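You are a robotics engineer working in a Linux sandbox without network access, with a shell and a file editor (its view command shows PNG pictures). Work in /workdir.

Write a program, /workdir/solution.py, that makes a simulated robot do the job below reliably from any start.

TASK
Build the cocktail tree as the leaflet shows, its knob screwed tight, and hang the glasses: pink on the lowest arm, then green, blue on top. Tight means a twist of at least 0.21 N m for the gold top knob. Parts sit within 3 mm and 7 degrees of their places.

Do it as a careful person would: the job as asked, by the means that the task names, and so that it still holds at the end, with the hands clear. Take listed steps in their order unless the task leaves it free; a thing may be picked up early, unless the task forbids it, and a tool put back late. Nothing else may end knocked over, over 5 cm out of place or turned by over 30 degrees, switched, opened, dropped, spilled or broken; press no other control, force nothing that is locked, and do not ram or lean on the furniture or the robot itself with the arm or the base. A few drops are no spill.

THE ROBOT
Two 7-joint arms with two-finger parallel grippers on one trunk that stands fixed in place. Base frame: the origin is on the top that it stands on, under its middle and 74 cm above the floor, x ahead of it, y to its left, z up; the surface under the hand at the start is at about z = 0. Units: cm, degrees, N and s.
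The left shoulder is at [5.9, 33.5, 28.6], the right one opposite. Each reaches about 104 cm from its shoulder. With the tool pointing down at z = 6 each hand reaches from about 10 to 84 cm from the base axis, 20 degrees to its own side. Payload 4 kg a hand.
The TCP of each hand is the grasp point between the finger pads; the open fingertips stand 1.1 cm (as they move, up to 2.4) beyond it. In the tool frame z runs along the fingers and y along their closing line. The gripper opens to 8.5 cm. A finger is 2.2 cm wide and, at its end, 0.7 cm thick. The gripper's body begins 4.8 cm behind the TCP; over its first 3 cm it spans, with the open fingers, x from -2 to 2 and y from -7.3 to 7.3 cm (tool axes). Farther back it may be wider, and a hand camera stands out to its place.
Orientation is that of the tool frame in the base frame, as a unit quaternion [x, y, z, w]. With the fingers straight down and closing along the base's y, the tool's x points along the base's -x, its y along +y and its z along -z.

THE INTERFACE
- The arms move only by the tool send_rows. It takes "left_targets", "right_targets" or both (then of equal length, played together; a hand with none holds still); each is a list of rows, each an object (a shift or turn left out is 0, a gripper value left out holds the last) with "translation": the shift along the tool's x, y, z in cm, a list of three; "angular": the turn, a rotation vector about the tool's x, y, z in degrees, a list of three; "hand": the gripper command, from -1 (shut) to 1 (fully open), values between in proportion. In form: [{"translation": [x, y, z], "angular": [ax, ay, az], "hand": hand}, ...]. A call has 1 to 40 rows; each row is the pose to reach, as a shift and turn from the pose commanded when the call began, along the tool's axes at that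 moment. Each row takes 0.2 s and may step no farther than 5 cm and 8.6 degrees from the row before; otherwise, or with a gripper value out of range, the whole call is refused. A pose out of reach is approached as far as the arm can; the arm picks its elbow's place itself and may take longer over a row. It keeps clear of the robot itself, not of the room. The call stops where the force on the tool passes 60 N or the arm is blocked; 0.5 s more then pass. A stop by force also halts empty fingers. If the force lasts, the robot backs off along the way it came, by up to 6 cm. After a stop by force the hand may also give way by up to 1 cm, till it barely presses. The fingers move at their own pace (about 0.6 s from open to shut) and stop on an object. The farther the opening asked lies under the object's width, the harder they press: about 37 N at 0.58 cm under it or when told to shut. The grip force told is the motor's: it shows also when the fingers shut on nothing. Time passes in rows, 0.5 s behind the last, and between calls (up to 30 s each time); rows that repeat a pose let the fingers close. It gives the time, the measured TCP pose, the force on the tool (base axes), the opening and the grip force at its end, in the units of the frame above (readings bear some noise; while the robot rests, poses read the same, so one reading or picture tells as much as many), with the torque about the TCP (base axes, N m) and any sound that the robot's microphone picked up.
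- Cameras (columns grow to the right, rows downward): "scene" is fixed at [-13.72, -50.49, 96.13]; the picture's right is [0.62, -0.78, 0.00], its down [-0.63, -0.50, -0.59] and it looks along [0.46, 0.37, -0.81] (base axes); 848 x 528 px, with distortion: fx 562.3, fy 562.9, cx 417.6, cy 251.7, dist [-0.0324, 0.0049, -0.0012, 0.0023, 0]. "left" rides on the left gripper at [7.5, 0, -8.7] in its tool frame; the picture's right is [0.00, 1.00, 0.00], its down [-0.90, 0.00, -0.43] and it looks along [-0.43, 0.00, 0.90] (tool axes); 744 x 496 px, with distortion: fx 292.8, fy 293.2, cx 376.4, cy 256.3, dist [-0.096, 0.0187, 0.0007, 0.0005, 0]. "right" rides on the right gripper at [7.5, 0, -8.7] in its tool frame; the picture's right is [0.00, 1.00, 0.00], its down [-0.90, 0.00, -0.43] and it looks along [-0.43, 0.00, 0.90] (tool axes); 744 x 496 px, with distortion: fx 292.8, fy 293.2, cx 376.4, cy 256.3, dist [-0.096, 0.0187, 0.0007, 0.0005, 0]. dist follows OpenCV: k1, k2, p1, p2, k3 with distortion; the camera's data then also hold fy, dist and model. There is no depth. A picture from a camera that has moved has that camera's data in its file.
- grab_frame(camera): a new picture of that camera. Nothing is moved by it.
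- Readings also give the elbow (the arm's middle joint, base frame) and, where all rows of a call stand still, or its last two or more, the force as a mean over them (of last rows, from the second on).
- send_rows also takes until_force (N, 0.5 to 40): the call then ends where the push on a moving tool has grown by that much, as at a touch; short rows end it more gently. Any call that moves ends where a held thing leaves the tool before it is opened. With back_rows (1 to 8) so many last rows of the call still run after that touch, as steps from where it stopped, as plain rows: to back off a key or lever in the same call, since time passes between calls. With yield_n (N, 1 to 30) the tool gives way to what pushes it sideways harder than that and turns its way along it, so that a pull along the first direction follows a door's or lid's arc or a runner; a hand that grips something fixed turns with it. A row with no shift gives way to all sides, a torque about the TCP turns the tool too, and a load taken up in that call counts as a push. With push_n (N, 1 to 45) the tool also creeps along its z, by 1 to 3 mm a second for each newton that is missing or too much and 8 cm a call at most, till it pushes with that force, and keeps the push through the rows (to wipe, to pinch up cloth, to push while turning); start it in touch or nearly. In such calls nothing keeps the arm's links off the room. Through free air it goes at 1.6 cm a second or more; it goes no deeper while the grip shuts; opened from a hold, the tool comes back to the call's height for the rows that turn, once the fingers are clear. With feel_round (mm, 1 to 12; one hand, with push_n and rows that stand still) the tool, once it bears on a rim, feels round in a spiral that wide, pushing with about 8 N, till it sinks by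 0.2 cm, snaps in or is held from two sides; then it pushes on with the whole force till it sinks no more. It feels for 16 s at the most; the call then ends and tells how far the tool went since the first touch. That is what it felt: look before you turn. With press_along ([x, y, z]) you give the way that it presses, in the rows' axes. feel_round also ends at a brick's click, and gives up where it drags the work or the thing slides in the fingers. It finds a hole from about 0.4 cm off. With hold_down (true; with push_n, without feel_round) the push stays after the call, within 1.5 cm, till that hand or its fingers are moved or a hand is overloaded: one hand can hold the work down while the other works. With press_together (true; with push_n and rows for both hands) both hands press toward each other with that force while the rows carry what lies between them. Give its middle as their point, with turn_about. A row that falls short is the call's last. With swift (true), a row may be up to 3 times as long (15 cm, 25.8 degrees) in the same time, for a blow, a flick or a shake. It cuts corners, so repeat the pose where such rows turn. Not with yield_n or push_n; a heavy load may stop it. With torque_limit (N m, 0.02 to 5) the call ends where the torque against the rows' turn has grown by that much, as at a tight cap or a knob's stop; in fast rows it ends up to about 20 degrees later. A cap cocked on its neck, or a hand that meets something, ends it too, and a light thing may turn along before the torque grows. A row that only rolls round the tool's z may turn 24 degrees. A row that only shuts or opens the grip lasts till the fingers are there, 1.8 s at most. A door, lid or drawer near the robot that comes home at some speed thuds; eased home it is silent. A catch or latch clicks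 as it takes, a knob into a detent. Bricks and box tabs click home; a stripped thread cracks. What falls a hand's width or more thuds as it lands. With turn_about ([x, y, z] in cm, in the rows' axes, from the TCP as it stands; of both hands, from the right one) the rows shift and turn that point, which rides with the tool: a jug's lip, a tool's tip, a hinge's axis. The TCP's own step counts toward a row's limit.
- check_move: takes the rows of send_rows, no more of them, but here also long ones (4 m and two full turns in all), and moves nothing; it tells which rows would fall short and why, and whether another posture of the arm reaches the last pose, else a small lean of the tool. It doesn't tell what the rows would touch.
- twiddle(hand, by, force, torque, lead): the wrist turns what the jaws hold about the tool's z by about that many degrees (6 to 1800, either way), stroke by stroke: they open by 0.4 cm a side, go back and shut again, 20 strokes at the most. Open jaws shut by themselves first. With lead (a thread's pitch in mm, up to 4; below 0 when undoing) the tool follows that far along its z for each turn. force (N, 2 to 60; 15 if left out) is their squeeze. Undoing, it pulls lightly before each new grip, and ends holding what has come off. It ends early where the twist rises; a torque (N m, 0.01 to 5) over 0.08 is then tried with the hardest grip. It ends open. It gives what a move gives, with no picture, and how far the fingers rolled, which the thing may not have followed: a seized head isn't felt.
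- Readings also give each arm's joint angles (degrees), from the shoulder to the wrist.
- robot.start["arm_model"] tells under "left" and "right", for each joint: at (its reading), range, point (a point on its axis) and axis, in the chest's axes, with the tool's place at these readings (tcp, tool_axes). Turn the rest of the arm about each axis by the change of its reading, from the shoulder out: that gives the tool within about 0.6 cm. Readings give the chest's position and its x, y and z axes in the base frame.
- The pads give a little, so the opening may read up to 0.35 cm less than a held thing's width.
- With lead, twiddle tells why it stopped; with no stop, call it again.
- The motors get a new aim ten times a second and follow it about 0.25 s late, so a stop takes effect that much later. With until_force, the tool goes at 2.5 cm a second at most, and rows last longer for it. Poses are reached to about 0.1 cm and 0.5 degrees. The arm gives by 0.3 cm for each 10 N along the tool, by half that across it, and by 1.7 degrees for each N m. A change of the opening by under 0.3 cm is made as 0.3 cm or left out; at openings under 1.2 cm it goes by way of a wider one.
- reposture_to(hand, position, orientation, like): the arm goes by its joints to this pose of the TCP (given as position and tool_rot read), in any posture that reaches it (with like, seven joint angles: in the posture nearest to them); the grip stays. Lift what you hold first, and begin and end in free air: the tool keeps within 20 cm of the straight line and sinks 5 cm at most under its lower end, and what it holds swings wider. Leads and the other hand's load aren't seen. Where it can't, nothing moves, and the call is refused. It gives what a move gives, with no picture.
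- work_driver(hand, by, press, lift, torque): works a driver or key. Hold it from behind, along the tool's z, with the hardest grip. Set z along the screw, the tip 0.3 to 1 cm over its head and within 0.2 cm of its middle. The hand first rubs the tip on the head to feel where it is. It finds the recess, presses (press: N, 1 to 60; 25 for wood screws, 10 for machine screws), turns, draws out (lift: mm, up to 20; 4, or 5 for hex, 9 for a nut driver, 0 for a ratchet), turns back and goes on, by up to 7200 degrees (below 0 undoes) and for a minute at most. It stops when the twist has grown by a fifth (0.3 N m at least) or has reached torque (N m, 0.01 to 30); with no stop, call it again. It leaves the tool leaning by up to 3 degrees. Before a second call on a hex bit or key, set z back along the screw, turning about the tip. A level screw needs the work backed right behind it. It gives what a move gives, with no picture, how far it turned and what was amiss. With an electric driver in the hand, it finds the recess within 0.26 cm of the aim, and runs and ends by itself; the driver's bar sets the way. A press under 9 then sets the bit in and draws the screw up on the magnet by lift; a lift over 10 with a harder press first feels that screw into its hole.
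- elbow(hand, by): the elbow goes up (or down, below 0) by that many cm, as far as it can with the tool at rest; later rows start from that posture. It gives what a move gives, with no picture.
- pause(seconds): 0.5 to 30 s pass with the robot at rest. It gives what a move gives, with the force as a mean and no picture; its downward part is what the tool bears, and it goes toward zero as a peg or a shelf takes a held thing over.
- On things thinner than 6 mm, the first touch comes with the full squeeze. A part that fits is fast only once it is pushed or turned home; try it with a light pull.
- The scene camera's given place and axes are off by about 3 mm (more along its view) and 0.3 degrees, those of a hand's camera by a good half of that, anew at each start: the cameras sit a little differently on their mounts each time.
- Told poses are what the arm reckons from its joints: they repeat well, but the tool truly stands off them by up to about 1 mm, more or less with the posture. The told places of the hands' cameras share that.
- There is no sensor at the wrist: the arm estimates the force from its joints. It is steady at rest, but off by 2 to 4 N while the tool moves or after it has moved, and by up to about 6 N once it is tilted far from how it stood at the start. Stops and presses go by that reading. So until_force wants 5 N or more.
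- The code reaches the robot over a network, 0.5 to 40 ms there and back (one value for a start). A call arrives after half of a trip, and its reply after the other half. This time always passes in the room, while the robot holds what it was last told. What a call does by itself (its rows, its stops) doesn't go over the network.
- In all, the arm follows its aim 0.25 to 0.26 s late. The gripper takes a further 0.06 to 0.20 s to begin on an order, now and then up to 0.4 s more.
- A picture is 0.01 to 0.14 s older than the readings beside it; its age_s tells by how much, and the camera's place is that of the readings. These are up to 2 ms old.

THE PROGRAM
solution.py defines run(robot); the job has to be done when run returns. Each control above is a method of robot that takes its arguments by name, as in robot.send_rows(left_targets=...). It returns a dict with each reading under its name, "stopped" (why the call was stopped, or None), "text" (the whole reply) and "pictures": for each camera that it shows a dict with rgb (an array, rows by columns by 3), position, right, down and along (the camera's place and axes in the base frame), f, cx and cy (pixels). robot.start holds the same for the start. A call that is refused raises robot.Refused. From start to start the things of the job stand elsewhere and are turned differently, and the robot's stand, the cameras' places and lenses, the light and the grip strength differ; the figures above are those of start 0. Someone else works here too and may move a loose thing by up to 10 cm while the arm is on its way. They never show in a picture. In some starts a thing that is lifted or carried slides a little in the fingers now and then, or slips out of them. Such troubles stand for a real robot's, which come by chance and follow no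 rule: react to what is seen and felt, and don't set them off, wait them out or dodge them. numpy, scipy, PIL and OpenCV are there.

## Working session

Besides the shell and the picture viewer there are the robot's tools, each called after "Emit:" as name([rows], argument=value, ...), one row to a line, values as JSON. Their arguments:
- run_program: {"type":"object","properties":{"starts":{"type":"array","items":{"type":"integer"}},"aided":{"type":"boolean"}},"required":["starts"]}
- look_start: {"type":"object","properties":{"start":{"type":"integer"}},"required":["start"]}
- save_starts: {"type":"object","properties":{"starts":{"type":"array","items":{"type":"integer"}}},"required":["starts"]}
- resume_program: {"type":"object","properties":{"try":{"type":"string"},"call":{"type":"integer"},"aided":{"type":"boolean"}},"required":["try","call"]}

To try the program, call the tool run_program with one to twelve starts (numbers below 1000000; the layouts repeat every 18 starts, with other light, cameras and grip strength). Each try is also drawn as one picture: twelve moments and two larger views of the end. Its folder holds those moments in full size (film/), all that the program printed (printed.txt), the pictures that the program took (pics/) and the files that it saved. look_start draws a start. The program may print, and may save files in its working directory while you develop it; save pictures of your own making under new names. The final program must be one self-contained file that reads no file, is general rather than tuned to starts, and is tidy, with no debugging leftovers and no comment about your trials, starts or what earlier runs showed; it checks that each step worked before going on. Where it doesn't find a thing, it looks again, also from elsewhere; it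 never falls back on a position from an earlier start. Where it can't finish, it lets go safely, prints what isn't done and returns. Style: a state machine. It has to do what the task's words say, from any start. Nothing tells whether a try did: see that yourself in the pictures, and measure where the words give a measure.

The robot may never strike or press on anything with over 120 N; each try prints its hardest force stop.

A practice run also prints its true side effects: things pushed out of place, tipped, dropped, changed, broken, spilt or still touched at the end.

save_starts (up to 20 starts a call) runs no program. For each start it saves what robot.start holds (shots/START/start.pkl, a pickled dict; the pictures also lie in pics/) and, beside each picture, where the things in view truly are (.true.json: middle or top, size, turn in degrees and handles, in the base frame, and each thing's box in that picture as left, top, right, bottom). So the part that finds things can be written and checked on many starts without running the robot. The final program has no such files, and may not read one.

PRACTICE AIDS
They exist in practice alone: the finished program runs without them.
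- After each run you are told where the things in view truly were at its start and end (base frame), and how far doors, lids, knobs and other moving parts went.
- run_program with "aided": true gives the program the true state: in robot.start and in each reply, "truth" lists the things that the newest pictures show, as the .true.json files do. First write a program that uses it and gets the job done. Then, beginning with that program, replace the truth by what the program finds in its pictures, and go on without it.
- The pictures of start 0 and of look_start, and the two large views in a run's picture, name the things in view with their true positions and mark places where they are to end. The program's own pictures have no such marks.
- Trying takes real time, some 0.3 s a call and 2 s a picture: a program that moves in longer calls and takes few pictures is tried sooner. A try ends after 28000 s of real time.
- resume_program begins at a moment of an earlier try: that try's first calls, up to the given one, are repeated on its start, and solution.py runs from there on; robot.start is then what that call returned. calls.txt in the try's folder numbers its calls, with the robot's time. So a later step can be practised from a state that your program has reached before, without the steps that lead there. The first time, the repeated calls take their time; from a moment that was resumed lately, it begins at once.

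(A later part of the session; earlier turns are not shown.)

```bash
cd /workdir && cat src/35_bench.py src/40_view.py src/45_eyes.py
```

```text
# ---------------------------------------------------------------- what is where, and how to get at it

PARKED = {"left": np.array([-20, 3, 0, 20, 0, 85, 0]), "right": np.array([0, 0, 0, 20, 0, 85, 0])}


def other(hand):
    return HANDS[1 - HANDS.index(hand)]


def grip_on(shape, side, grip):
    """The tool's pose in a part's frame when it holds the part from that side."""
    x, z, tilt = grip
    return upright((0, 0, 0), side) @ tool_pose((x, 0, z), 0, tilt) @ make_pose((0, 0, shape.pad_depth - fingertip(shape.width)))


def on_its_side(shape, axis):
    """The pose of a round part that is tipped over about a level axis, with its middle over the origin."""
    height, lean = shape.lying
    return make_pose(height * UP, lean * unit(axis)) @ make_pose(-shape.height / 2 * UP)


def above_table(tool, shape):
    """The tool pose, raised if need be so that the fingertips stay off the table."""
    corners = carry(tool, [(x, 0, fingertip(shape.width)) for x in (-1.1, 1.1)])
    return shifted(tool, UP * max(0.0, 0.25 - corners[:, 2].min()))


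@dataclass
class Pick:
    thing: Thing
    approach: Approach
    to_tree: bool       # whether this grip also serves to put the part in its place


class Bench:
    """The room, the tree so far and the loose parts."""

    def __init__(self, body):
        self.body = body
        self.room = None
        self.base, self.base_found = Thing("base", np.eye(4)), False
        self.steps = []         # the leaflet's parts in their order, each where it is to end
        self.fitted = []        # those of them that are there
        self.loose = []
        self.held = None        # the kind of part that is in a hand
        self.shunned = {hand: [] for hand in HANDS}     # tool poses at which a hand had trouble

    def tree(self):
        return [self.base] + self.fitted if self.base_found else []

    def things(self):
        return self.tree() + self.loose

    def tree_mesh(self):
        return Mesh([(colour, carry(np.linalg.inv(self.base.pose) @ thing.pose, grid))
                     for thing in self.tree() for colour, grid in SURFACES[thing.kind]])

    def missing(self, kind):
        """How many things of a kind are not known to be anywhere."""
        if kind == "base":
            return int(not self.base_found)
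        return KIT[kind] - sum(thing.kind == kind for thing in self.fitted + self.loose) - (self.held == kind)

    def add(self, thing):
        self.room.clutter = [solid for solid in self.room.clutter if np.linalg.norm(thing.cover()[:, :2] - solid[:2], axis=1).min() > 7]
        if thing.kind == "base":
            self.shift(self.base, upright(thing.pose[:3, 3], yaw_of(self.base.pose)))
            self.base_found = True
        else:
            self.loose.append(thing)

    def shift(self, anchor, pose):
        """Puts the base or an arm at a pose, with all that it carries."""
        change, anchor.pose = pose @ np.linalg.inv(anchor.pose), pose
        for step in self.steps:
            if step.anchor is anchor:
                self.shift(step, change @ step.pose)

    def lay_out(self, first_yaw):
        """Lists the leaflet's steps, with the lowest arm so far turned from the base's own yaw."""
        def on(anchor, kind, position, yaw=0.0):
            return Thing(kind, anchor.pose @ upright(position, yaw), anchor)

        self.steps = []
        for level in range(3):
            height = BASE_TOP + level * LEVEL_HEIGHT
            self.steps.append(on(self.base, "spacer", height * UP))
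            self.steps.append(on(self.base, "arm", (height + SPACER_HEIGHT) * UP, first_yaw + level * LEVEL_TURN))
        self.steps.append(on(self.base, "knob", STUD_FOOT * UP))
        for colour, arm in zip(COLOURS, self.steps[1:6:2]):
            self.steps += [on(arm, colour, (end * RING_DISTANCE, 0, ARM_HEIGHT - GLASS_SHOULDER)) for end in (1, -1)]

    def parked_joints(self, hand):
        return PARKED[hand] * self.body.kinematics[hand].signs

    def obstacles(self, hand, without=None, bearing=(), other_parked=True):
        """What one arm must keep clear of; its load may touch the things that are bearing."""
        supports = [solid for thing in bearing if thing is not without for solid in thing.solids(0.15)]
        solids = [solid for thing in self.things() if thing not in (without, *bearing)
                  for solid in thing.solids(0.6 if thing in self.loose else 0.3)]
        if not self.base_found:
            solids.append((45, -130, 45, 130, 37, 0, STUD_TOP, 0.5))
        if other_parked:
            links, tools = self.body.kinematics[other(hand)].link_balls(self.parked_joints(other(hand)))
            arm = np.vstack([links[0], place_balls(tools[0], [(0, 0, -3, 8.5), (2, 0, -13, 9)])])
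        else:
            arm = self.body.balls(other(hand))
        solids += self.room.clutter + MAST_SOLIDS + self.body.columns()
        return Obstacles(self.room, supports, solids, np.vstack([MAST_BALLS, arm]))

    def planner(self, hand, obstacles, kind=None, hold=None):
        """A planner for the bare hand, or for one that has a part at the pose hold in its frame."""
        openings, load = [self.body.opening(hand)], None
        if kind:
            openings, load = [SHAPES[kind].width, SHAPES[kind].opening], place_balls(hold, SHAPES[kind].balls)
        return Planner(hand, self.body.kinematics[hand], obstacles, self.shunned[hand], openings, load)

    def ways_to_look(self, spot, distance, tilts, rises):
        """Approaches, of either hand, that set its camera so far from a spot with a free line of sight."""
        sight = np.array([(*CAMERA_PLACE[:2], z, 0.3) for z in np.arange(-4, CAMERA_PLACE[2] + distance - 9, 2)]).reshape(-1, 4)
        sides = range(0, 360, 30)
        goals = [tool_pose(spot, side, tilt) @ make_pose(-CAMERA_PLACE - distance * UP) for tilt in tilts for side in sides]
        costs = np.repeat(np.abs(tilts) / 15, len(sides))
        ways = []
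        for hand in HANDS:
            planner = Planner(hand, self.body.kinematics[hand], self.obstacles(hand), self.shunned[hand], [FULL_OPENING],
                              sight if len(sight) else None)
            ways += planner.approaches(goals, [np.outer(rises, UP)] * len(goals), costs, self.body.joints(hand))
        return sorted(ways, key=lambda way: way.cost)

    def ways_to_place(self, hand, hold, step):
        """Approaches that bring a held part to its place on the tree."""
        if step.kind in COLOURS:
            rises, bearing = GLASS_SHOULDER + np.array([(HOVER, 4, 6.5), (HOVER, 6, 12)]), [step.anchor]
        else:
            rises, bearing = [STUD_TOP - step.pose[2, 3] + np.array([HOVER, 3.5, 5])], self.tree()
        yaws = range(0, 360, 180 if step.kind == "arm" else 15)
        goals = [step.pose @ upright((0, 0, 0), yaw) @ np.linalg.inv(hold) for yaw in yaws for _ in rises]
        offsets = [np.outer(rise, UP) for _ in yaws for rise in rises]
        planner = self.planner(hand, self.obstacles(hand, step, bearing), step.kind, hold)
        return planner.approaches(goals, offsets, np.zeros(len(goals)), self.body.joints(hand))

    def ways_to_set_down(self, hand, kind, hold):
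        """Approaches that put a held part on a free spot of the table: upright if the hold allows, else on its side."""
        shape, obstacles, grip = SHAPES[kind], self.obstacles(hand), np.linalg.inv(hold)
        if not points_down(grip):
            grip = min((on_its_side(shape, way * grip[:3, 1]) @ grip for way in (1, -1)), key=lambda tool: tool[2, 2])
        spots = np.array([(x, y, 0) for x in np.arange(16, self.room.back - 12, 3) for y in np.arange(-33, 34, 3.0)])
        spots = spots + (0, self.base.pose[1, 3] * 0.6, 0)
        probes = np.hstack([spots + 4 * UP, np.zeros((len(spots), 1))])[:, None]
        space = obstacles.slack(probes)[:, 1:].min(1) - shape.radius
        space = np.minimum(space, np.linalg.norm(spots - self.base.pose[:3, 3], axis=1) - 13 - shape.radius)
        reach = np.max([np.abs(np.linalg.norm((spots - k.shoulder)[:, :2], axis=1) - 46)
                        for k in self.body.kinematics.values()], 0)
        costs = np.clip(reach - 15, 0, None) / 4 + np.clip(11 - space, 0, None) / 1.5
        planner, yaws = self.planner(hand, obstacles, kind, hold), range(0, 360, 30)
        for best in np.argsort(costs)[:80].reshape(-1, 8):
            goals = [upright(spots[k], yaw) @ grip for k in best for yaw in yaws]
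            ways = planner.approaches(goals, [np.outer((HOVER, 6, 11), UP)] * len(goals),
                                      np.repeat(costs[best], len(yaws)), self.body.joints(hand))
            if ways:
                return ways
        return []

    def ways_to_take(self, hand, thing, grip):
        """Approaches that take a loose part: from straight above, or in from the side under an overhang."""
        shape = SHAPES[thing.kind]
        rest = [thing.pose, thing.reversed()] if thing.kind == "spacer" else [thing.pose]
        away = unit((thing.middle() - self.base.middle()) * (1, 1, 0))
        goals, offsets, costs = [], [], []
        for pose in rest:
            for side in range(0, 360, 180 if thing.kind == "arm" else 15):
                tool = pose @ grip_on(shape, side, grip)
                if abs(tool[2, 1]) > 0.1 or not points_down(tool):
                    continue
                back = unit((tool[:3, 0] * 0.1 - tool[:3, 2]) * (1, 1, 0))
                goals += [above_table(tool, shape)] * 4
                offsets += [np.outer((3.5, 7, 11), UP), np.outer((3.5, 9, 19), UP),
                            [1.5 * UP, 3.5 * UP + 7 * back, 12 * UP + 9 * back],
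                            [2.5 * UP, 6.5 * UP + away, 12 * UP + 11 * away]]
                costs += [0, 0.7, 1.5, 2.5]
        if not goals:
            return []
        obstacles = self.obstacles(hand, thing, [near for near in self.loose + [self.base] if near.gap(thing) < 1])
        obstacles.allow(thing.cover()[:, :4])
        planner = self.planner(hand, obstacles, thing.kind, np.linalg.inv(grip_on(shape, 0, grip)))
        return planner.approaches(goals, offsets, costs, self.body.joints(hand))

    def placing_costs(self, step):
        """For each hand and grip, what it costs to put a part in this place."""
        shape, costs = SHAPES[step.kind], {}
        for hand in HANDS:
            for rank, grip in enumerate(shape.grips):
                ways = self.ways_to_place(hand, np.linalg.inv(above_table(grip_on(shape, 0, grip), shape)), step)
                costs[hand, grip] = 0.5 * rank + (ways[0].cost if ways else np.inf)
        return costs

    def picks(self, step):
        """The ways to take a part for this step, best first; else those that set it, or what hems it in, elsewhere."""
        placing = self.placing_costs(step)
        wanted = [thing for thing in self.loose if thing.kind == step.kind]
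        around = [thing for thing in self.loose if not thing.set_aside and any(thing.gap(part) < 9 for part in wanted)]
        standing = [thing for thing in wanted if not thing.lies()]
        for things, to_tree in ((standing, True), (wanted, False), (around, False)):
            ranked = []
            for thing in things:
                # What lies near the tree goes first, before the tree overhangs it.
                later = 0.4 * min(np.linalg.norm(thing.middle() - self.base.middle()), 24)
                later = later if thing in wanted else min(thing.gap(part) for part in wanted)
                for hand in HANDS:
                    for rank, grip in enumerate(SHAPES[thing.kind].grips):
                        cost = later + (placing[hand, grip] if to_tree else 0.5 * rank)
                        ways = self.ways_to_take(hand, thing, grip) if np.isfinite(cost) else []
                        ranked += [(cost + way.cost, Pick(thing, way, to_tree)) for way in ways[:3]]
            if ranked:
                return [pick for _, pick in sorted(ranked, key=lambda entry: entry[0])]
        return []

    def choose_layout(self):
        """Turns the design by sixths of a turn so that its arms and glasses have most room."""
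        def strain(yaw):
            self.lay_out(yaw)
            total = 0
            for k, step in enumerate(self.steps):
                self.fitted = self.steps[:k]
                total += min(40, *self.placing_costs(step).values()) if step.kind not in ("spacer", "knob") else 0
            return total

        self.lay_out(min((0.0, 60.0, 120.0), key=strain))
        self.fitted = []
# ---------------------------------------------------------------- pictures

HUES = {"gold": 74.0, "pink": -22.0, "green": 143.0, "blue": -119.0}    # in the plane log(R / G), log(G / B)
HAND_DOUBT, SCENE_DOUBT = 0.12, 0.4
FINE_REACH = 3.0        # pixels


class View:
    """One picture, its camera, and for each tint how much each pixel looks like it."""

    def __init__(self, picture, shift=(0, 0, 0), blockers=tinted([]), doubt=HAND_DOUBT):
        """blockers are the tinted balls that covered the robot; doubt is how many cm the camera may be off."""
        self.rgb, self.blockers, self.doubt = np.ascontiguousarray(picture["rgb"]), blockers, doubt
        self.origin = np.array(picture["position"]) + shift
        self.axes = unit([picture["right"], picture["down"], picture["along"]])
        self.focus = np.array([picture["f"], picture.get("fy", picture["f"])])
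        self.centre = np.array([picture["cx"], picture["cy"]])
        self.lens = np.array(picture.get("dist", np.zeros(5)), float)
        self.size = np.array(self.rgb.shape[1::-1])

        some = self.rgb[::6, ::6].reshape(-1, 3) + 1.0
        some = some[some[:, 1] > 0.55 * np.percentile(some[:, 1], 75)]
        neutral = np.median(some[:, 1]) * np.median(some / some[:, 1:2], 0)
        relative = cv2.GaussianBlur(self.rgb.astype(np.float32), (0, 0), 0.6) / neutral.astype(np.float32)
        red, green, blue = np.moveaxis(np.log(relative + 0.1), -1, 0)
        self.brightness = relative.mean(-1)
        looks = {}
        for tint, hue in HUES.items():
            cos, sin, _ = heading(hue).astype(np.float32)
            along, across = (red - green) * cos + (green - blue) * sin, (red - green) * sin - (green - blue) * cos
            looks[tint] = (along - 1.2 * np.abs(across) - 0.06) / 0.26
        colourful = np.clip(np.maximum.reduce(list(looks.values())), 0, 1)
        surround = cv2.medianBlur(np.clip(100 * self.brightness[::4, ::4], 0, 255).astype(np.uint8), 21)
        surround = cv2.resize(surround, tuple(self.size)).astype(np.float32) / 100
        glare = np.clip((self.brightness / np.maximum(surround, 0.7) - 1.2) / 0.25, 0, 1)
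        looks["black"] = np.clip((0.9 - self.brightness / np.clip(surround, 0.75, 1.3)) / 0.6, 0, 1) * (1 - colourful)
        looks["gold"] = np.maximum(looks["gold"], glare)
        self.looks = [(255 * np.clip(looks[tint], 0, 1)).astype(np.uint8) for tint in TINTS]

    def project(self, points):
        """Pixel places of points; those behind the camera land far outside the picture."""
        local = (points - self.origin) @ self.axes.T
        ahead = local[..., 2] > 0.5
        x, y = (np.where(ahead, local[..., k] / np.maximum(local[..., 2], 0.5), 99) for k in (0, 1))
        k1, k2, p1, p2, k3 = self.lens
        square = np.minimum(x * x + y * y, 4)
        gain = 1 + square * (k1 + square * (k2 + square * k3)) + 2 * np.clip(p1 * y + p2 * x, -0.05, 0.05)
        return np.stack([x * gain + p2 * square, y * gain + p1 * square], -1) * self.focus + self.centre

    def shows(self, pixels, border=3):
        return ((pixels >= border) & (pixels <= self.size - 1 - border)).all(-1)

    def index(self, pixels):
        columns, rows = np.moveaxis(np.clip(np.round(pixels), 0, self.size - 1).astype(int), -1, 0)
        return rows, columns

    def sample(self, image, pixels):
        """An image's values at a grid of pixel places."""
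        places = np.clip(pixels, -1, self.size).astype(np.float32)
        return cv2.remap(image, places, None, cv2.INTER_LINEAR, borderMode=cv2.BORDER_REPLICATE).astype(np.float32)

    def clear(self, points, others, tints=None):
        """Which points no ball hides, nor, if their tints are given, backs with the same tint."""
        balls = np.vstack([self.blockers, others])
        centres, rays = balls[:, :3] - self.origin, unit(points - self.origin)
        ranges = np.linalg.norm(centres, axis=1)
        widths = np.arcsin(np.minimum(balls[:, 3] / ranges, 1)) + 2 / self.focus[0]
        middle = unit(rays.sum(0))
        spread = np.arccos(np.clip(rays @ middle, -1, 1).min(initial=1))
        near = (ranges > balls[:, 3] + 0.5) & (np.arccos(np.clip(centres @ middle / ranges, -1, 1)) < spread + widths)
        met = rays @ unit(centres[near]).T > np.cos(widths[near])
        matters = (ranges - 0.5 * balls[:, 3])[near] < np.linalg.norm(points - self.origin, axis=1)[:, None]
        if tints is not None:
            matters |= balls[near, 4] == tints[:, None]
        return ~(met & matters).any(1)

    def depths(self, others):
        """For each pixel the distance to the nearest ball that it shows."""
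        balls = np.vstack([self.blockers, others])
        ranges = np.linalg.norm(balls[:, :3] - self.origin, axis=1)
        rays = unit(balls[:, :3] - self.origin)
        aside = unit(np.cross(rays, (0.9, 0.3, 0.1)))
        rims = self.project(balls[:, None, :3] + balls[:, None, 3:4] * (polygon(12) @ np.stack([aside, np.cross(rays, aside)], 1)))
        image = np.full(self.rgb.shape[:2], np.inf, np.float32)
        for k in np.argsort(-ranges):
            if ranges[k] > balls[k, 3] + 0.5 and np.abs(rims[k]).max() < 3000:
                cv2.fillConvexPoly(image, rims[k].astype(np.int32), float(ranges[k]))
        return image

    def across(self, pixels, normals, tints, offsets):
        """How much like its own tint the picture looks along each normal, from 0 to 1."""
        places = pixels[:, None] + offsets[:, None] * normals[:, None]
        values = np.zeros(places.shape[:2], np.float32)
        for tint in np.unique(tints):
            values[tints == tint] = self.sample(self.looks[tint], places[tints == tint]) / 255
        return values

    def edges(self, pixels, normals, tints, reach):
        """For points of an outline: how far outward the picture's edge lies, in pixels, and how plain it is."""
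        offsets = np.arange(-reach - 2, reach + 2.01, 0.5)
        values = self.across(pixels, normals, tints, offsets)
        drop = np.maximum(values[:, :-8] + values[:, 2:-6] - values[:, 6:-2] - values[:, 8:], 0) / 2
        offsets = offsets[4:-4]
        nearness = np.exp(-(offsets / reach) ** 2)
        if reach > FINE_REACH:
            best = (drop * nearness).argmax(1)
            return offsets[best], drop[np.arange(len(best)), best]
        sides = [self.sample(self.rgb, pixels[:, None] + (offsets + half)[:, None] * normals[:, None]) for half in (-0.5, 0.5)]
        weights = (np.linalg.norm(sides[1] - sides[0], axis=-1) ** 2 * np.minimum(drop, 0.4)) ** 1.5 * nearness
        return weights @ offsets / (weights.sum(1) + 1e-6), drop.max(1)


def visible_outline(mesh, pose, view, others):
    """The part of a mesh's outline that nothing hides: points (own frame), pixels, normals and tints."""
    points, normals, tints = mesh.outline(view, pose)
    seen = view.clear(carry(pose, points), others, tints)
    return points[seen], view.project(carry(pose, points[seen])), normals[seen], tints[seen]


def fit(mesh, pose, views, spread, others=tinted([]), search=1.0, axes=np.eye(3)):
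    """The pose that lays a mesh's outline on the edges in the views.

    spread tells how far the given pose may be off along and about the axes, search how far to look for edges.
    """
    pivot = make_pose(carry(pose, [mesh.pivot])[0], axes)
    spread, state = np.array(spread, float), np.zeros(6)

    def posed(state):
        return pivot @ make_pose(state[:3] * spread[:3], state[3:] * spread[3:]) @ np.linalg.inv(pivot) @ pose

    for share in (1, 0.6, 0.3, 0, 0, 0):
        now, parts = posed(state), []
        nudged = np.array([posed(state + step) for step in 0.01 * np.eye(6)])
        for view in views:
            points, pixels, normals, tints = visible_outline(mesh, now, view, others)
            if len(points) < 8:
                continue
            scale = view.focus[0] / np.median(np.linalg.norm(carry(now, points) - view.origin, axis=1))
            reach = np.clip(np.round(share * search * scale), FINE_REACH + (share > 0.5), 30)
            offsets, plain = view.edges(pixels, normals, tints, reach)
            rates = ((view.project(carry(nudged, points)) - pixels) * normals).sum(-1).T / 0.01
            noise = (0.25 if reach == FINE_REACH else 0.12 * reach) * view.doubt / HAND_DOUBT
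            parts.append((rates / noise, offsets / noise, np.clip(2.5 * plain - 0.25, 0, 1) * min(1, 60 / len(points))))
        if not parts:
            break
        rates, offsets, trust = (np.concatenate(part) for part in zip(*parts))
        step = np.zeros(6)
        for softness in (16, 8, 4, 2, 2):
            weighted = rates.T * trust / (1 + ((offsets - rates @ step) / softness) ** 2) ** 2
            step = np.linalg.solve(weighted @ rates + np.eye(6), weighted @ offsets - state)
        state = state + step
    return posed(state)


def agreement(mesh, pose, view, others=tinted([])):
    """The share of a mesh's visible outline that the picture bears out, and that outline's length in cm."""
    points, pixels, normals, tints = visible_outline(mesh, pose, view, others)
    if len(points) < 8:
        return 0.0, 0.0
    scale = view.focus[0] / np.median(np.linalg.norm(carry(pose, points) - view.origin, axis=1))
    values = view.across(pixels, normals, tints, np.array([-1, -0.5, 0.5, 1]) * (2.2 + view.doubt * scale))
    drop = values[:, :2].max(1) - values[:, 2:].min(1)
    return np.clip((drop - 0.1) / 0.3, 0, 1).mean(), len(points) * OUTLINE_STEP / scale


def sharpness(view, pixels, normals, tints):
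    """How closely the picture's edges follow an outline."""
    values = view.across(pixels, normals, tints, np.array([-1.5, 1.5]))
    return (values[:, 0] - values[:, 1]).sum() / (len(values) + 1)


def balls_in(solids):
    """Balls that fill upright rounded slabs."""
    return [(x, y, z, 1.08 * radius) for x0, y0, x1, y1, radius, bottom, top, _ in solids
            for x, y in np.linspace((x0, y0), (x1, y1), int(np.hypot(x1 - x0, y1 - y0) / radius * 1.5) + 1)
            for z in np.linspace(bottom, top, int((top - bottom) / radius * 1.5) + 3)[1:-1]]


class Eyes:
    """Takes pictures. Each hand's camera is set right by where it sees its own finger pads."""
    PAD_BACKS = [(0, side * y, z, radius) for side in (-1, 1) for y, z, radius in ((6, -3, 1.7), (5.7, -0.9, 1.25))]

    def __init__(self, body):
        self.body, self.mount = body, {hand: np.zeros(3) for hand in HANDS}
        self.scene_shift = np.zeros(2)      # pixels

    def calibrate(self, hand, picture):
        tool = self.body.tool(hand)
        seen = fit(Mesh(pad_surfaces(FULL_OPENING)), tool, [View(picture)], (0.3, 0.3, 0.3, 0, 0, 0),
                   tinted(place_balls(tool, self.PAD_BACKS), BLACK), search=0.6)
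        self.mount[hand] = -(np.linalg.inv(tool) @ seen)[:3, 3]

    def view(self, camera, picture):
        body = self.body
        blockers = [tinted(balls_in(body.columns())), tinted(MAST_BALLS + balls_in(MAST_SOLIDS), BLACK)]
        for hand in HANDS:
            blockers.append(tinted(body.kinematics[hand].link_balls(body.joints(hand))[0][0]))
            blockers.append(tinted(place_balls(body.tool(hand), hand_balls(body.opening(hand)) + (0, 0, 0, 0.2)), BLACK))
        if camera in HANDS:
            return View(picture, body.tool(camera)[:3, :3] @ self.mount[camera], np.vstack(blockers))
        view = View(picture, blockers=np.vstack(blockers), doubt=SCENE_DOUBT)
        view.centre = view.centre + self.scene_shift
        return view

    def look(self, camera):
        return self.view(camera, self.body.robot.grab_frame(camera=camera)["pictures"][camera])
```

```bash
cd /workdir && cat src/50_find.py; cat dev/hook.py dev/stressB.py dev/stressA.py dev/ed.py dev/wdata.py
```

```text
# ---------------------------------------------------------------- finding things

CLUTTER_HEIGHT = 9.0


class Mosaic:
    """What some views show, laid on level planes over the table."""
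    CELL = 0.5
    XS, YS = np.arange(-6, 78, CELL), np.arange(-130, 130, CELL)
    PRINT, LIGHT, SEEN = len(TINTS) + np.arange(3)      # the channels that follow the tints

    def __init__(self, views, others=tinted([])):
        self.layers, self.sources = {}, []
        for view in views:
            light = np.log(view.brightness + 0.1)
            detail = np.clip(np.abs(light - cv2.GaussianBlur(light, (0, 0), 3)) / 0.08 - 0.4, 0, 1)
            images = [looks / np.float32(255) for looks in view.looks] + [detail, light, np.ones_like(light)]
            self.sources.append((view, view.depths(others), images))

    def layer(self, height):
        """Each channel's sum over the views that see a cell."""
        if height not in self.layers:
            cells = np.stack(np.broadcast_arrays(self.XS[:, None], self.YS, height), -1).astype(np.float32)
            total = 0
            for view, depths, images in self.sources:
                pixels = view.project(cells)
                seen = view.shows(pixels) & (np.linalg.norm(cells - view.origin, axis=-1) < depths[view.index(pixels)])
                total = total + np.array([view.sample(image, pixels) for image in images]) * seen
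            self.layers[height] = total
        return self.layers[height]

    def mean(self, channel, points):
        """For a set of points moved to each cell: the mean of a channel there, and how many views see them."""
        steps, heights = np.round(points[:, :2] / self.CELL).astype(int), np.round(points[:, 2]).astype(int)
        reach, sums = np.abs(steps).max(0), 0
        for height in np.unique(heights):
            kernel = np.zeros(2 * reach + 1, np.float32)
            np.add.at(kernel, tuple((steps[heights == height] + reach).T), 1 / len(points))
            sums = sums + np.array([cv2.filter2D(plane, -1, kernel, borderType=cv2.BORDER_CONSTANT)
                                    for plane in self.layer(height)[[channel, self.SEEN]]])
        return sums[0] / np.maximum(sums[1], 0.01), sums[1]

    def peaks(self, channel, patterns, count, apart, weights):
        """The best matches (score, pose) of patterns: each a pose, points where the channel is high, and where low."""
        best, which = np.zeros(weights.shape), np.zeros(weights.shape, int)
        for k, (pose, inside, outside) in enumerate(patterns):
            (high, seen), (low, seen_outside) = self.mean(channel, inside), self.mean(channel, outside)
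            seen = np.maximum(np.minimum(seen, seen_outside), 0)
            scores = weights * (high - low) * seen / (seen + 0.3)
            which[scores > best] = k
            best = np.maximum(best, scores)
        found = []
        for _ in range(count):
            i, j = np.unravel_index(best.argmax(), best.shape)
            found.append((best[i, j], shifted(patterns[which[i, j]][0], (self.XS[i], self.YS[j], 0))))
            best[self.distances(self.XS[i], self.YS[j]) < apart] = 0
        return found

    @classmethod
    def distances(cls, x, y):
        return np.hypot(cls.XS[:, None] - x, cls.YS - y)

    def crease(self, axis, start, end, along):
        """The place of the darkest straight line between start and end on an axis; start if none is plain."""
        light, seen = np.moveaxis(self.layer(0)[[self.LIGHT, self.SEEN]], 1 + axis, 1)[..., along]
        light = np.where(seen > 0, light / np.maximum(seen, 1), np.nan)
        dips = np.minimum(light[:-10], light[10:]) - light[5:-5]
        places = (self.XS, self.YS)[axis][5:-5]
        darkness = np.nan_to_num(np.clip(dips, -0.15, 0.15)).mean(1) * ((places >= start) & (places <= end))
        return places[darkness.argmax()] if darkness.max() > 0.03 else start


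def leaflet_border(inset):
    """Points along the front edge and the sides of a leaflet's sloping face, so far inside them."""
    front = [(inset, y, 0) for y in np.arange(-20, 20.1, 1.5)]
    sides = [(z * LEAFLET_SLOPE + x, side * (LEAFLET_WIDTH / 2 - inset), z)
             for z in range(1, 26, 4) for side in (-1, 1) for x in (-0.25, 0.25)]
    return np.array(front + sides)


def leaflet_face(spacing=4):
    return np.array([(z * LEAFLET_SLOPE, y, z) for z in range(1, 26, 4) for y in np.arange(-18, 18.1, spacing)])


def find_room(views):
    """The leaflets, by their print and bright border, and the walls, by the creases at their feet."""
    mosaic = Mosaic(views)
    turns = [upright((0, 0, 0), yaw) for yaw in np.arange(-7.5, 8, 1.5)]
    patterns = [(pose, carry(pose, leaflet_border(0.6)), carry(pose, leaflet_border(-1.0))) for pose in turns]
    weights = mosaic.mean(mosaic.PRINT, leaflet_face(1))[0] * (mosaic.XS[:, None] > 35)
    sightings = [entry for entry in mosaic.peaks(mosaic.LIGHT, patterns, 3, LEAFLET_WIDTH, weights) if entry[0] > 0.11]
    # The two leaflets stand in a row along the back wall.
    leaflets = [pose for _, pose in sightings if abs(pose[0, 3] - sightings[0][1][0, 3]) < 5][:2]
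    if len(leaflets) < 2:
        return None
    rear = max(pose[0, 3] for pose in leaflets) + LEAFLET_DEPTH
    right, left = sorted(pose[1, 3] for pose in leaflets)
    back = mosaic.crease(0, rear - 1.5, rear + 6, (mosaic.YS > right + 24) & (mosaic.YS < left - 24))
    side = mosaic.crease(1, left + 24, left + 50, (mosaic.XS > 12) & (mosaic.XS < 48))
    return Room(back, side, leaflets)


def resting_poses(kind, fallen):
    """The ways in which a kind of part can rest on the table: for each, its poses with the middle over the origin."""
    if kind == "arm":
        return [[upright((0, 0, 0), yaw) for yaw in range(0, 180, 6)]]
    if kind == "base" or not fallen:
        return [[np.eye(4)]]
    lying = on_its_side(SHAPES[kind], (0, 1, 0))
    return [[np.eye(4)], [upright((0, 0, 0), yaw) @ lying for yaw in range(0, 180 if kind == "spacer" else 360, 20)]]


def pattern(kind, pose):
    """A resting pose with points on the part, and points around it."""
    mesh = MESHES[kind]
    own = mesh.tints == mesh.tints[0]
    areas = np.cumsum(np.linalg.norm(mesh.normals[own], axis=1))
    inside = carry(pose, mesh.middles[own][np.searchsorted(areas, np.linspace(0, areas[-1], 300, endpoint=False))])
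    steps = np.arange(-14, 14.1, Mosaic.CELL)
    around = np.stack(np.broadcast_arrays(steps[:, None], steps, inside[:, 2].mean()), -1).reshape(-1, 3)
    gaps = np.linalg.norm(around[:, None, :2] - inside[:, :2], axis=-1).min(1)
    return pose, inside, around[(gaps > 1.5) & (gaps < 2.3)]


OUTLINES = {"base": 75, "arm": 85, "spacer": 12, "knob": 12, **dict.fromkeys(COLOURS, 21)}  # cm, seen whole


class Scout:
    """Keeps the bench's things where the pictures show them."""

    def __init__(self, bench):
        self.bench = bench
        self.hunches = []       # missing things as they may lie
        self.looked_at = []     # the spots that a search has had a close look at
        self.last_held = None   # where a part was when it left the fingers
        self.coverage = None    # how many views of the last search saw each cell

    def cover(self, *without):
        """Tinted balls over the leaflets and all known things."""
        bench = self.bench
        balls = [tinted([(*point, 2.8) for point in carry(pose, leaflet_face() + (3, 0, 0))]) for pose in bench.room.leaflets]
        return np.vstack(balls + [thing.cover() for thing in bench.things() if thing not in without])

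    def locate(self, thing, views, search=1.0):
        """Where a thing that rests on the table lies exactly, and for each view the share borne out and the share seen."""
        mesh, others = MESHES[thing.kind], self.cover(thing)
        turn = 10 if thing.kind == "arm" or thing.lies() else 0
        rocking = 10 if thing.kind == "knob" and lean_of(thing.pose) > 30 else 0
        pose = fit(mesh, thing.pose, views, (1, 1, 0, rocking, rocking, turn), others, search)
        shares, lengths = np.array([agreement(mesh, pose, view, others) for view in views]).T
        return pose, shares, np.minimum(lengths / OUTLINES[thing.kind], 1)

    def relocate(self, thing, views, leeway):
        """Sets a loose part's pose by close views; forgets it if the last one does not show it within the leeway."""
        pose, shares, seen = self.locate(thing, views, 0.8)
        least = 0.3 if thing.kind == "spacer" else 0.5      # black stands out little from its own shadow
        if (seen[-1] > 0.25 and shares[-1] < least) or apart(pose, thing.pose)[0] > leeway:
            self.bench.loose.remove(thing)
        thing.pose = pose
        return thing in self.bench.loose

    def check(self, view):
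        """Forgets the loose parts that are no longer where they were; tells whether all are."""
        gone = []
        for thing in self.bench.loose:
            ray = thing.middle() - view.origin
            if view.shows(view.project(thing.middle()), 20) and -ray[2] > 0.35 * np.linalg.norm(ray):
                pose, (share,), (seen,) = self.locate(thing, [view], 0.7)
                aside = np.linalg.norm(np.cross(pose[:3, 3] - thing.pose[:3, 3], unit(ray)))
                if seen > 0.6 and (share < 0.4 or aside > 0.7 + 2 * view.doubt):
                    gone.append(thing)
        self.bench.loose = [thing for thing in self.bench.loose if thing not in gone]
        return not gone

    def base_is_there(self, view):
        """Whether a view from above shows the base where it was; if not, it counts as missing."""
        bench = self.bench
        pose, (share,), (seen,) = self.locate(bench.base, [view])
        bench.base_found = share > 0.5 or seen < 0.2
        return bench.base_found

    def follow(self, anchor, view, held):
        """Sets the base or an arm right by a close view past a held part; False if it is not there."""
        bench = self.bench
        mesh, parts = (bench.tree_mesh(), bench.tree()) if anchor is bench.base else (MESHES["arm"], [anchor])
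        others = np.vstack([self.cover(*parts), held.cover()])
        pose = fit(mesh, anchor.pose, [view], (0.15, 0.15, 0.1, 0, 0, 2), others, 0.6)
        share, length = agreement(mesh, pose, view, others)
        if length > 12 and share > 0.45:
            bench.shift(anchor, upright((*pose[:2, 3], anchor.pose[2, 3]), yaw_of(anchor.pose if anchor is bench.base else pose)))
        return length <= 12 or share > 0.45

    def seated(self, step, views):
        """Whether the views show a part in its place on the tree; None if they show too little of that place."""
        if step.kind == "spacer":
            return self.sleeved(step, views)
        mesh, others = MESHES[step.kind], self.cover(step)
        guess = shifted(step.pose, UP * THREAD_LENGTH * (step.kind == "knob"))      # before it is screwed down
        seen = Thing(step.kind, fit(mesh, guess, views, (0.15, 0.15, 0.15, 2, 2, 2), others, 0.5))
        shares, lengths = np.array([agreement(mesh, seen.pose, view, others) for view in views]).T
        there = np.linalg.norm(seen.middle() - step.middle()) < 1.1 and apart(seen.pose, step.pose)[1] < 15
        if lengths.sum() < 0.25 * OUTLINES[step.kind]:
            return None
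        return bool(there and shares @ lengths > 0.5 * lengths.sum())

    def sleeved(self, step, views):
        """Whether the post's gold is covered at a spacer's place; None if no view shows that place from the side."""
        others, gold = self.cover(step, self.bench.base), []
        for view in views:
            toward = unit(view.origin - step.middle())
            points = step.middle() + SPACER_RADIUS * unit(toward * (1, 1, 0)) + np.outer(np.linspace(-0.5, 1.7, 12), UP)
            pixels = view.project(points)
            seen = view.shows(pixels) & view.clear(points, others) & (toward[2] < 0.97)
            gold += view.looks[GOLD][view.index(pixels[seen])].tolist()
        return bool(np.median(gold) < 0.9 * 255) if len(gold) > 5 else None

    def held_arm(self, tool, hold, view):
        """The pose in the tool frame at which a view shows a held tree arm; None if it does not show it near hold."""
        mesh, others = MESHES["arm"], self.cover()
        pose = fit(mesh, tool @ hold, [view], (0.8, 0.06, 0.8, 1, 10, 1), others, 1.0, tool[:3, :3])
        share, length = agreement(mesh, pose, view, others)
        if length < 10:
            return hold
        return np.linalg.inv(tool) @ pose if share > 0.5 else None

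    def misalignment(self, view):
        """The shift of a picture, in pixels, that best lays the known things' outlines on it."""
        outlines = [visible_outline(MESHES[thing.kind], thing.pose, view, self.cover(thing))[1:] for thing in self.bench.things()]
        pixels, normals, tints = map(np.concatenate, zip(*outlines))
        shifts = np.mgrid[-14:15, -14:15].reshape(2, -1).T
        return max(shifts, key=lambda shift: sharpness(view, pixels + shift, normals, tints)) if len(pixels) else shifts[0] * 0

    def measure_tree(self, wide, close):
        """Sets the base's place from two views of the tree, and its turn from the arms or else from the post's six sides."""
        bench, others = self.bench, self.cover(*self.bench.tree())
        mesh, post = bench.tree_mesh(), Mesh(SURFACES["base"][1:])
        pose = fit(MESHES["base"], bench.base.pose, [wide, close], (1, 1, 0, 0, 0, 0), self.cover(bench.base), 0.8)
        if any(part.kind == "arm" for part in bench.fitted):
            turned = [pose @ upright((0, 0, 0), yaw) for yaw in range(0, 180, 3)]
            pose = max(turned, key=lambda pose: agreement(mesh, pose, wide, others)[0])
            pose = fit(mesh, pose, [wide, close], (0.3, 0.3, 0, 0, 0, 3), others, 0.6)
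        else:
            centred = fit(post, pose, [close], (0.3, 0.3, 0, 0, 0, 0), search=0.3)
            turned = [centred @ upright((0, 0, 0), yaw) for yaw in range(-30, 30, 4)]
            best = max(turned, key=lambda pose: sharpness(close, *visible_outline(post, pose, close, others)[1:]))
            pose = upright(pose[:3, 3], yaw_of(fit(post, best, [close], (0.3, 0.3, 0.3, 0, 0, 10), search=0.2)))
        bench.shift(bench.base, pose)
        return agreement(bench.tree_mesh(), pose, wide, others)[0] > 0.5

    def sightings(self, kind, mosaic, views, fallen):
        """What may be things of a kind, the plainest first, and for each whether two views make it sure."""
        mesh, others, free, found = MESHES[kind], self.cover(), self.free_cells(), []
        for poses in resting_poses(kind, fallen):
            patterns = [pattern(kind, pose) for pose in poses]
            for score, pose in mosaic.peaks(mesh.tints[0], patterns, self.bench.missing(kind) + 4, 3.5, free):
                guesses = [Thing(kind, pose)] if score > 0.28 else []
                if fallen and kind in ("knob", *COLOURS):
                    guesses += [Thing(kind, guess.reversed()) for guess in guesses]
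                for thing in guesses:
                    thing.pose, shares, seen = self.locate(thing, views)
                    evidence, sights = seen @ (shares - 0.5), seen @ (shares > 0.65)
                    plainness = seen @ [sharpness(view, *visible_outline(mesh, thing.pose, view, others)[1:]) for view in views]
                    if evidence > 0.05:
                        sure = score > 0.42 and sights > 1.3 and evidence > 0.27 * sights
                        found.append((score + evidence + plainness, thing, sure))
        return [(thing, sure) for _, thing, sure in sorted(found, key=lambda entry: -entry[0])]

    def search(self, views, fallen):
        """Looks for the missing things."""
        bench, self.hunches = self.bench, []
        for kinds in (("base", "arm"), (*COLOURS, "knob", "spacer")):
            if not any(bench.missing(kind) for kind in kinds):
                continue
            mosaic = Mosaic(views, self.cover())
            self.coverage = mosaic.layer(2)[mosaic.SEEN]
            for kind in filter(bench.missing, kinds):
                for thing, sure in self.sightings(kind, mosaic, views, fallen):
                    rivals = bench.things() + [hunch for hunch in self.hunches if hunch.kind == kind]
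                    if not bench.missing(kind) or any(thing.gap(rival) < -1.2 for rival in rivals):
                        continue
                    if sure:
                        bench.add(thing)
                    else:
                        self.hunches.append(thing)
        self.hunches = [thing for thing in self.hunches if bench.missing(thing.kind)]

    def next_lookout(self):
        """The spot to look at next: a hunch, where a part fell, or else where the views so far have shown least."""
        spots = [thing.middle() for thing in self.hunches]
        if self.last_held is not None:
            spots.append(np.array([*self.last_held[:2], 2]))
        unseen = ndimage.gaussian_filter(self.free_cells() / (1 + self.coverage) ** 2, 10)
        unseen *= Mosaic.YS > min(pose[1, 3] for pose in self.bench.room.leaflets) + 12
        for k in np.argsort(-unseen[::8, ::8], axis=None):
            i, j = np.unravel_index(k, unseen[::8, ::8].shape)
            spots.append(np.array([Mosaic.XS[8 * i], Mosaic.YS[8 * j], 2]))
        spot = next(spot for spot in spots if all(np.linalg.norm(spot - done) > 9 for done in self.looked_at[-15:]))
        self.looked_at.append(spot)
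        return spot

    def free_cells(self):
        """Where the middle of a thing can be: on the table, and not in the leaflets, the robot or a known thing."""
        room, xs, ys = self.bench.room, Mosaic.XS[:, None], Mosaic.YS
        free = (xs > 0) & (xs < room.back - 0.5) & (ys < room.side - 0.5) & (ys > room.side - 150)
        for pose in room.leaflets:
            ahead, aside = ((xs - pose[0, 3]) * pose[0, k] + (ys - pose[1, 3]) * pose[1, k] for k in (0, 1))
            free &= (ahead < -0.5) | (np.abs(aside) > LEAFLET_WIDTH / 2)
        known = [solid for thing in self.bench.things() for solid in thing.solids(0)]
        for x, y, _, _, radius, bottom, _, _ in MAST_SOLIDS + self.bench.body.columns() + known:
            if bottom < 0.5:
                free &= Mosaic.distances(x, y) > radius + 0.7
        return free

    def find_clutter(self, views):
        """Covers with solids whatever else stands out from the table."""
        mosaic = Mosaic(views, self.cover())
        layer = mosaic.layer(1)
        odd = layer[:mosaic.LIGHT].max(0) > 0.55 * layer[mosaic.SEEN] + 0.05
        odd &= ndimage.binary_erosion(self.free_cells(), iterations=6) & (mosaic.XS[:, None] > 12)
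        odd &= mosaic.XS[:, None] < self.bench.room.back - LEAFLET_DEPTH
        for x, y, _, radius, _ in np.vstack([thing.cover() for thing in self.bench.things()]):
            odd &= mosaic.distances(x, y) > radius + 5
        blocks = odd.reshape(len(mosaic.XS) // 8, 8, -1, 8).mean((1, 3)) > 0.15
        spots = [(mosaic.XS[8 * i + 4], mosaic.YS[8 * j + 4]) for i, j in np.argwhere(blocks)]
        self.bench.room.clutter = [(x, y, x, y, 3.0, 0, CLUTTER_HEIGHT, 0.5) for x, y in spots]

# ======== development hooks
import pickle, functools, time as _time
np.set_printoptions(precision=2, suppress=True, linewidth=220)
_KIND={'tree base':'base','short black spacer':'spacer','gold tree arm':'arm','gold top knob':'knob','pink tasting glass':'pink','green tasting glass':'green','blue tasting glass':'blue'}
_LOG=open('log.txt','w'); _J=[None]; _N=[0]; _T=[None]; _STATE=['']
def _log(*a):
    t=_J[0].body.reading['time_s'] if _J[0] else 0
    print(f'{t:6.1f}',*a,file=_LOG,flush=True)
_print=print; _SEEN=[]
def print(*a,**k):
    if 'file' in k: return _print(*a,**k)
    _SEEN.append(a[0][:40])
    if _SEEN.count(a[0][:40])<3: _print(*[x[:110] if isinstance(x,str) else x for x in a])
    if 'file' not in k: _log('PRINT',*a)
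def _near(kind,p):
    c=[t for t in _T[0] or [] if _KIND.get(t['name'])==kind]
    if not c: return ''
    t=min(c,key=lambda t:np.linalg.norm(np.array(t['centre'])-p)); return f"err {p-np.array(t['centre'])} yaw {t['yaw']} tilt {t['tilt']}"
def _wrap(cls,name,after=None,before=None):
    f=getattr(cls,name)
    @functools.wraps(f)
    def g(self,*a,**k):
        if before: before(self,*a,**k)
        r=f(self,*a,**k)
        if after: after(self,r,*a,**k)
        return r
    setattr(cls,name,g)
def _enter(n):
    def f(j,*a): _J[0]=j; _STATE[0]=n; _log('==',n,j.step.kind if j.step else '',j.hand,f'cpu {_time.process_time():.0f}')
    return f
for _n in [n for n in 'survey search search_tree measure_tree choose approach grip carry align insert release screw set_down recover inspect give_up unstick'.split() if hasattr(Job,n)]: _wrap(Job,_n,before=_enter(_n))
_KNOWN=('time_s','left','right','chest','head pan')
def _called(b,r,control,hand,target,args):
    d=b.reading; _N[0]+=1; extra=[l for l in d['text'].split('\n') if l and not l.startswith(_KNOWN)]
    if r or extra or 'until_force' in args or 'push_n' in args or control=='twiddle' or 'hand' in str(args.get(hand+'_targets','')):
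        _log(f' #{_N[0]}',control,hand,np.array(d[hand+'_position']),'left',(b.tool(hand)[:3,3]-target[:3,3]) if target is not None else '','F',d[hand+'_force'],'gap',d[hand+'_finger_gap'],[e.replace('the force on the tool changed by as much as was asked','TOUCH').split('; the commanded')[0] for e in extra] or r or '')
    if control=='reposture_to':
        e=np.abs(b.joints(hand)-args['like'])
        if e.max()>17 and not r: _log('  posture off',e)
_wrap(Body,'call',_called)
_wrap(Body,'reaches',lambda b,r,*a:(_N.__setitem__(0,_N[0]+1),r or _log('  UNREACHABLE')))
def _look(self,camera):
    r=self.body.robot.grab_frame(camera=camera); _N[0]+=1; _T[0]=r.get('truth'); j=_J[0]; p=dict(r['pictures'][camera]); b=j.bench
    v=self.view(camera,p); p['rgb']=cv2.imencode('.png',p['rgb'])[1]
    pickle.dump(dict(pic=p,truth=r.get('truth'),reading={k:x for k,x in self.body.reading.items() if k not in('pictures','truth')},cam=camera,
        things=[(t.kind,t.pose) for t in b.things()],held=b.held,hold=j.hold,mount=self.mount,shift=self.scene_shift,room=b.room and (b.room.back,b.room.side,b.room.leaflets,b.room.clutter)),open(f'w{_N[0]:03d}_{_STATE[0]}_{camera}.pkl','wb'))
    return v
Eyes.look=_look
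_wrap(Scout,'search',lambda s,r,*a,**k:(_log('  missing',[x for x in ('base',*KIT) if s.bench.missing(x)],'hunches',[(t.kind,t.middle()) for t in s.hunches],'loose',[(t.kind,t.middle().round(1),round(lean_of(t.pose))) for t in s.bench.loose if lean_of(t.pose)>5])))
_wrap(Scout,'next_lookout',lambda s,r:_log('  lookout',r))
_wrap(Scout,'check',lambda s,r,v:r or _log('  CHECK failed; missing',[x for x in KIT if s.bench.missing(x)]))
_wrap(Scout,'measure_tree',lambda s,r,*a:_log('  tree',r,s.bench.base.pose[:3,3],f'{yaw_of(s.bench.base.pose):.1f}',_near('base',s.bench.base.pose[:3,3]+(0,0,10.35))))
_L=[None]
_wrap(Scout,'locate',lambda s,r,*a:_L.__setitem__(0,r))
_Q=[None]
_wrap(Scout,'relocate',lambda s,r,t,v,lee:_log(f'  #{_N[0]} relocate',r,t.kind,t.pose[:3,3],f'moved {apart(_Q[0],t.pose)[0]:.2f}',_L[0][1],_L[0][2],_near(t.kind,t.middle())),lambda s,t,*a:_Q.__setitem__(0,t.pose))
_wrap(Scout,'held_arm',lambda s,r,tool,hold,v:_log(f'  #{_N[0]} held_arm',*((r[:3,3]-hold[:3,3],turn_of(r@np.linalg.inv(hold)),_near('arm',Thing('arm',tool@r).middle())) if r is not None else (None,))))
_P=[None]
_wrap(Scout,'follow',lambda s,r,a,*x:_log('  follow',r,a.kind,a.pose[:3,3]-_P[0][:3,3],f'{yaw_of(a.pose)-yaw_of(_P[0]):.1f} yaw {yaw_of(a.pose):.1f}',_near(a.kind,a.middle()+(0,0,9.15*(a.kind=='base')))),lambda s,a,*x:_P.__setitem__(0,a.pose))
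_wrap(Scout,'seated',lambda s,r,st,v:_log(f'  #{_N[0]} seated',st.kind,r,_near(st.kind,st.middle())))
_wrap(Job,'go',lambda j,w,*a,**k:_log(f'  #{_N[0]} at',w.hand,w.waypoints[0][:3,3],f'tilt {(180-lean_of(w.waypoints[0]))*np.sign(w.waypoints[0][2,0]):.0f} cost {w.cost:.1f}'))
# ======== stress: drop parts early in the carry
_done=[]; _carry=Job.carry; _rng=[None]
def _drop(self):
    k=self.bench.held; key='glass' if k in COLOURS else k; b=self.body; h=self.hand
    if _rng[0] is None: _rng[0]=np.random.default_rng(int(abs(self.bench.base.pose[0,3])*1000))
    R=_rng[0]
    if _done.count(key)<1+(key=='glass') and (key=='knob' or R.random()<0.45):
        _done.append(key); self.back_out()
        ways=self.bench.ways_to_place(h,self.hold,self.step)
        if ways:
            pl=self.bench.planner(h,self.bench.obstacles(h,other_parked=False),k,self.hold); path=pl.transit(b.joints(h),ways[0].joints,self.random)
            if path: b.reposture(h,b.joints(h)+R.uniform(0.05,0.4)*(path[0]-b.joints(h)))
        o=R.normal(0,1,3)*(1,1,0); o=o/np.linalg.norm(o)*R.uniform(0.2,0.8); o=o@b.commanded[h][:3,:3]
        b.call('send_rows',h,None,{h+'_targets':[{'translation':(o*n).tolist(),'hand':1.0} for n in (1,2,3)]})
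        _log('  STRESS dropped',k,self.held().middle())
        raise Trouble('STRESS dropped '+k)
    return _carry(self)
Job.carry=_drop
# ======== stress: topple the first spacer, knob and one glass; aim errors
_done=set(); _carry=Job.carry; _rng=[None]
def _topple(self):
    k=self.bench.held; key='glass' if k in COLOURS else k
    if _rng[0] is None: _rng[0]=np.random.default_rng(int(abs(self.bench.base.pose[0,3])*1000))
    if key!='arm' and key not in _done and (key=='knob' or _rng[0].random()<0.5):
        _done.add(key); b=self.body; h=self.hand
        b.move(h,shifted(b.commanded[h],UP*2.5))
        s=-1 if b.commanded[h][2,0]>0.2 else 1
        P=b.commanded[h]@self.hold
        turn=make_pose(P[:3,3]+UP*3)@make_pose(turn=b.commanded[h][:3,1]*40*(1 if b.commanded[h][2,0]<0 else -1))@make_pose(-P[:3,3]-UP*3)
        T=turn@b.commanded[h]
        if abs(T[2,2])<abs(b.commanded[h][2,2])-0.3 or (T[2,2]>-0.6): T=np.linalg.inv(turn)@b.commanded[h]
        b.line(h,T); b.fingers(h,FULL_OPENING); b.line(h,shifted(b.commanded[h],UP*6))
        raise Trouble('STRESS toppled '+k)
    return _carry(self)
Job.carry=_topple
_ins=Job.insert
def _offset(self):
    if _rng[0].random()<0.5:
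        a=_rng[0].uniform(0,360); o=heading(a)*_rng[0].uniform(0.3,0.7)*(1.4 if self.step.kind in COLOURS else 1); _log('  STRESS offset',o)
        self.body.move(self.hand,shifted(self.body.commanded[self.hand],o))
    return _ins(self)
Job.insert=_offset
def sub(path, old, new):
    path='/workdir/src/'+path if '/' not in path else path
    s=open(path).read(); assert s.count(old)==1,(path,old,s.count(old)); open(path,'w').write(s.replace(old,new))
def between(path, a, b, new):
    path='/workdir/src/'+path if '/' not in path else path
    s=open(path).read(); i=s.index(a); j=s.index(b,i) if b else len(s); open(path,'w').write(s[:i]+new+s[j:])
from lib import *
def wfiles(run,pat='*'): return sorted(glob.glob(f'/workdir/runs/{run}/w*_{pat}.pkl'),key=lambda f:(os.path.dirname(f),int(os.path.basename(f)[1:].split('_')[0])))
def num(f): return int(os.path.basename(f)[1:].split('_')[0])
def state(f): return '_'.join(os.path.basename(f).split('_')[1:-1])
def tag(f): return f.split('/')[-2].replace('_start','/')+'#'+str(num(f))
_rigs={}
def rig_of(f):
    s=int(os.path.dirname(f).split('start')[1])
    if s not in _rigs:
        p=f'/workdir/shots/{s}/start.pkl'
        st=load(p if os.path.exists(p) else rundir(18+s%18)+'/start.pkl'); r=Fake(); r.start=st; b=Body(r); _rigs[s]=(b,Eyes(b))
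    return _rigs[s]
def wview(f,d=None):
    d=d or load(f); b,e=rig_of(f); b.reading=d['reading']; e.mount=d['mount']; e.scene_shift=d['shift']
    p=dict(d['pic']); p['rgb']=cv2.imdecode(p['rgb'],cv2.IMREAD_COLOR)
    bench=Bench(b); 
    if d['room']: bench.room=Room(*d['room'])
    for k,P in d['things']:
        if k=='base': bench.base=Thing(k,P); bench.base_found=True
        elif bench.base_found and P[2,3]>1.9 and np.linalg.norm(P[:2,3]-bench.base.pose[:2,3])<10: bench.fitted.append(Thing(k,P,bench.base))
        else: bench.loose.append(Thing(k,P))
    return e.view(d['cam'],p),Scout(bench),d
def true_near(d,kind,p):
    c=[t for t in d['truth'] or [] if KIND.get(t['name'])==kind]
    return min(c,key=lambda t:np.linalg.norm(np.array(t['centre'])-p)) if c else None
def episodes(run):
    ep=[]
    for f in wfiles(run):
        if state(f) not in('grip','carry','align'): continue
        if state(f)=='grip' and ep: yield ep; ep=[]
        ep.append(f)
    if ep: yield ep
def wbench(f):
    """bench with steps rebuilt"""
    v,s,d=wview(f); b=s.bench; old=b.fitted; arms=[t for t in old if t.kind=='arm']
    b.lay_out(round(wrap(yaw_of(arms[0].pose)-yaw_of(b.base.pose))/60)*60 if arms else 0)
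    b.fitted=[min((st for st in b.steps if st.kind==t.kind),key=lambda st:np.linalg.norm(st.middle()-t.middle())) for t in old]
    b.held=d['held']
    return v,s,d,b,next((st for st in b.steps if st not in b.fitted),None)
```

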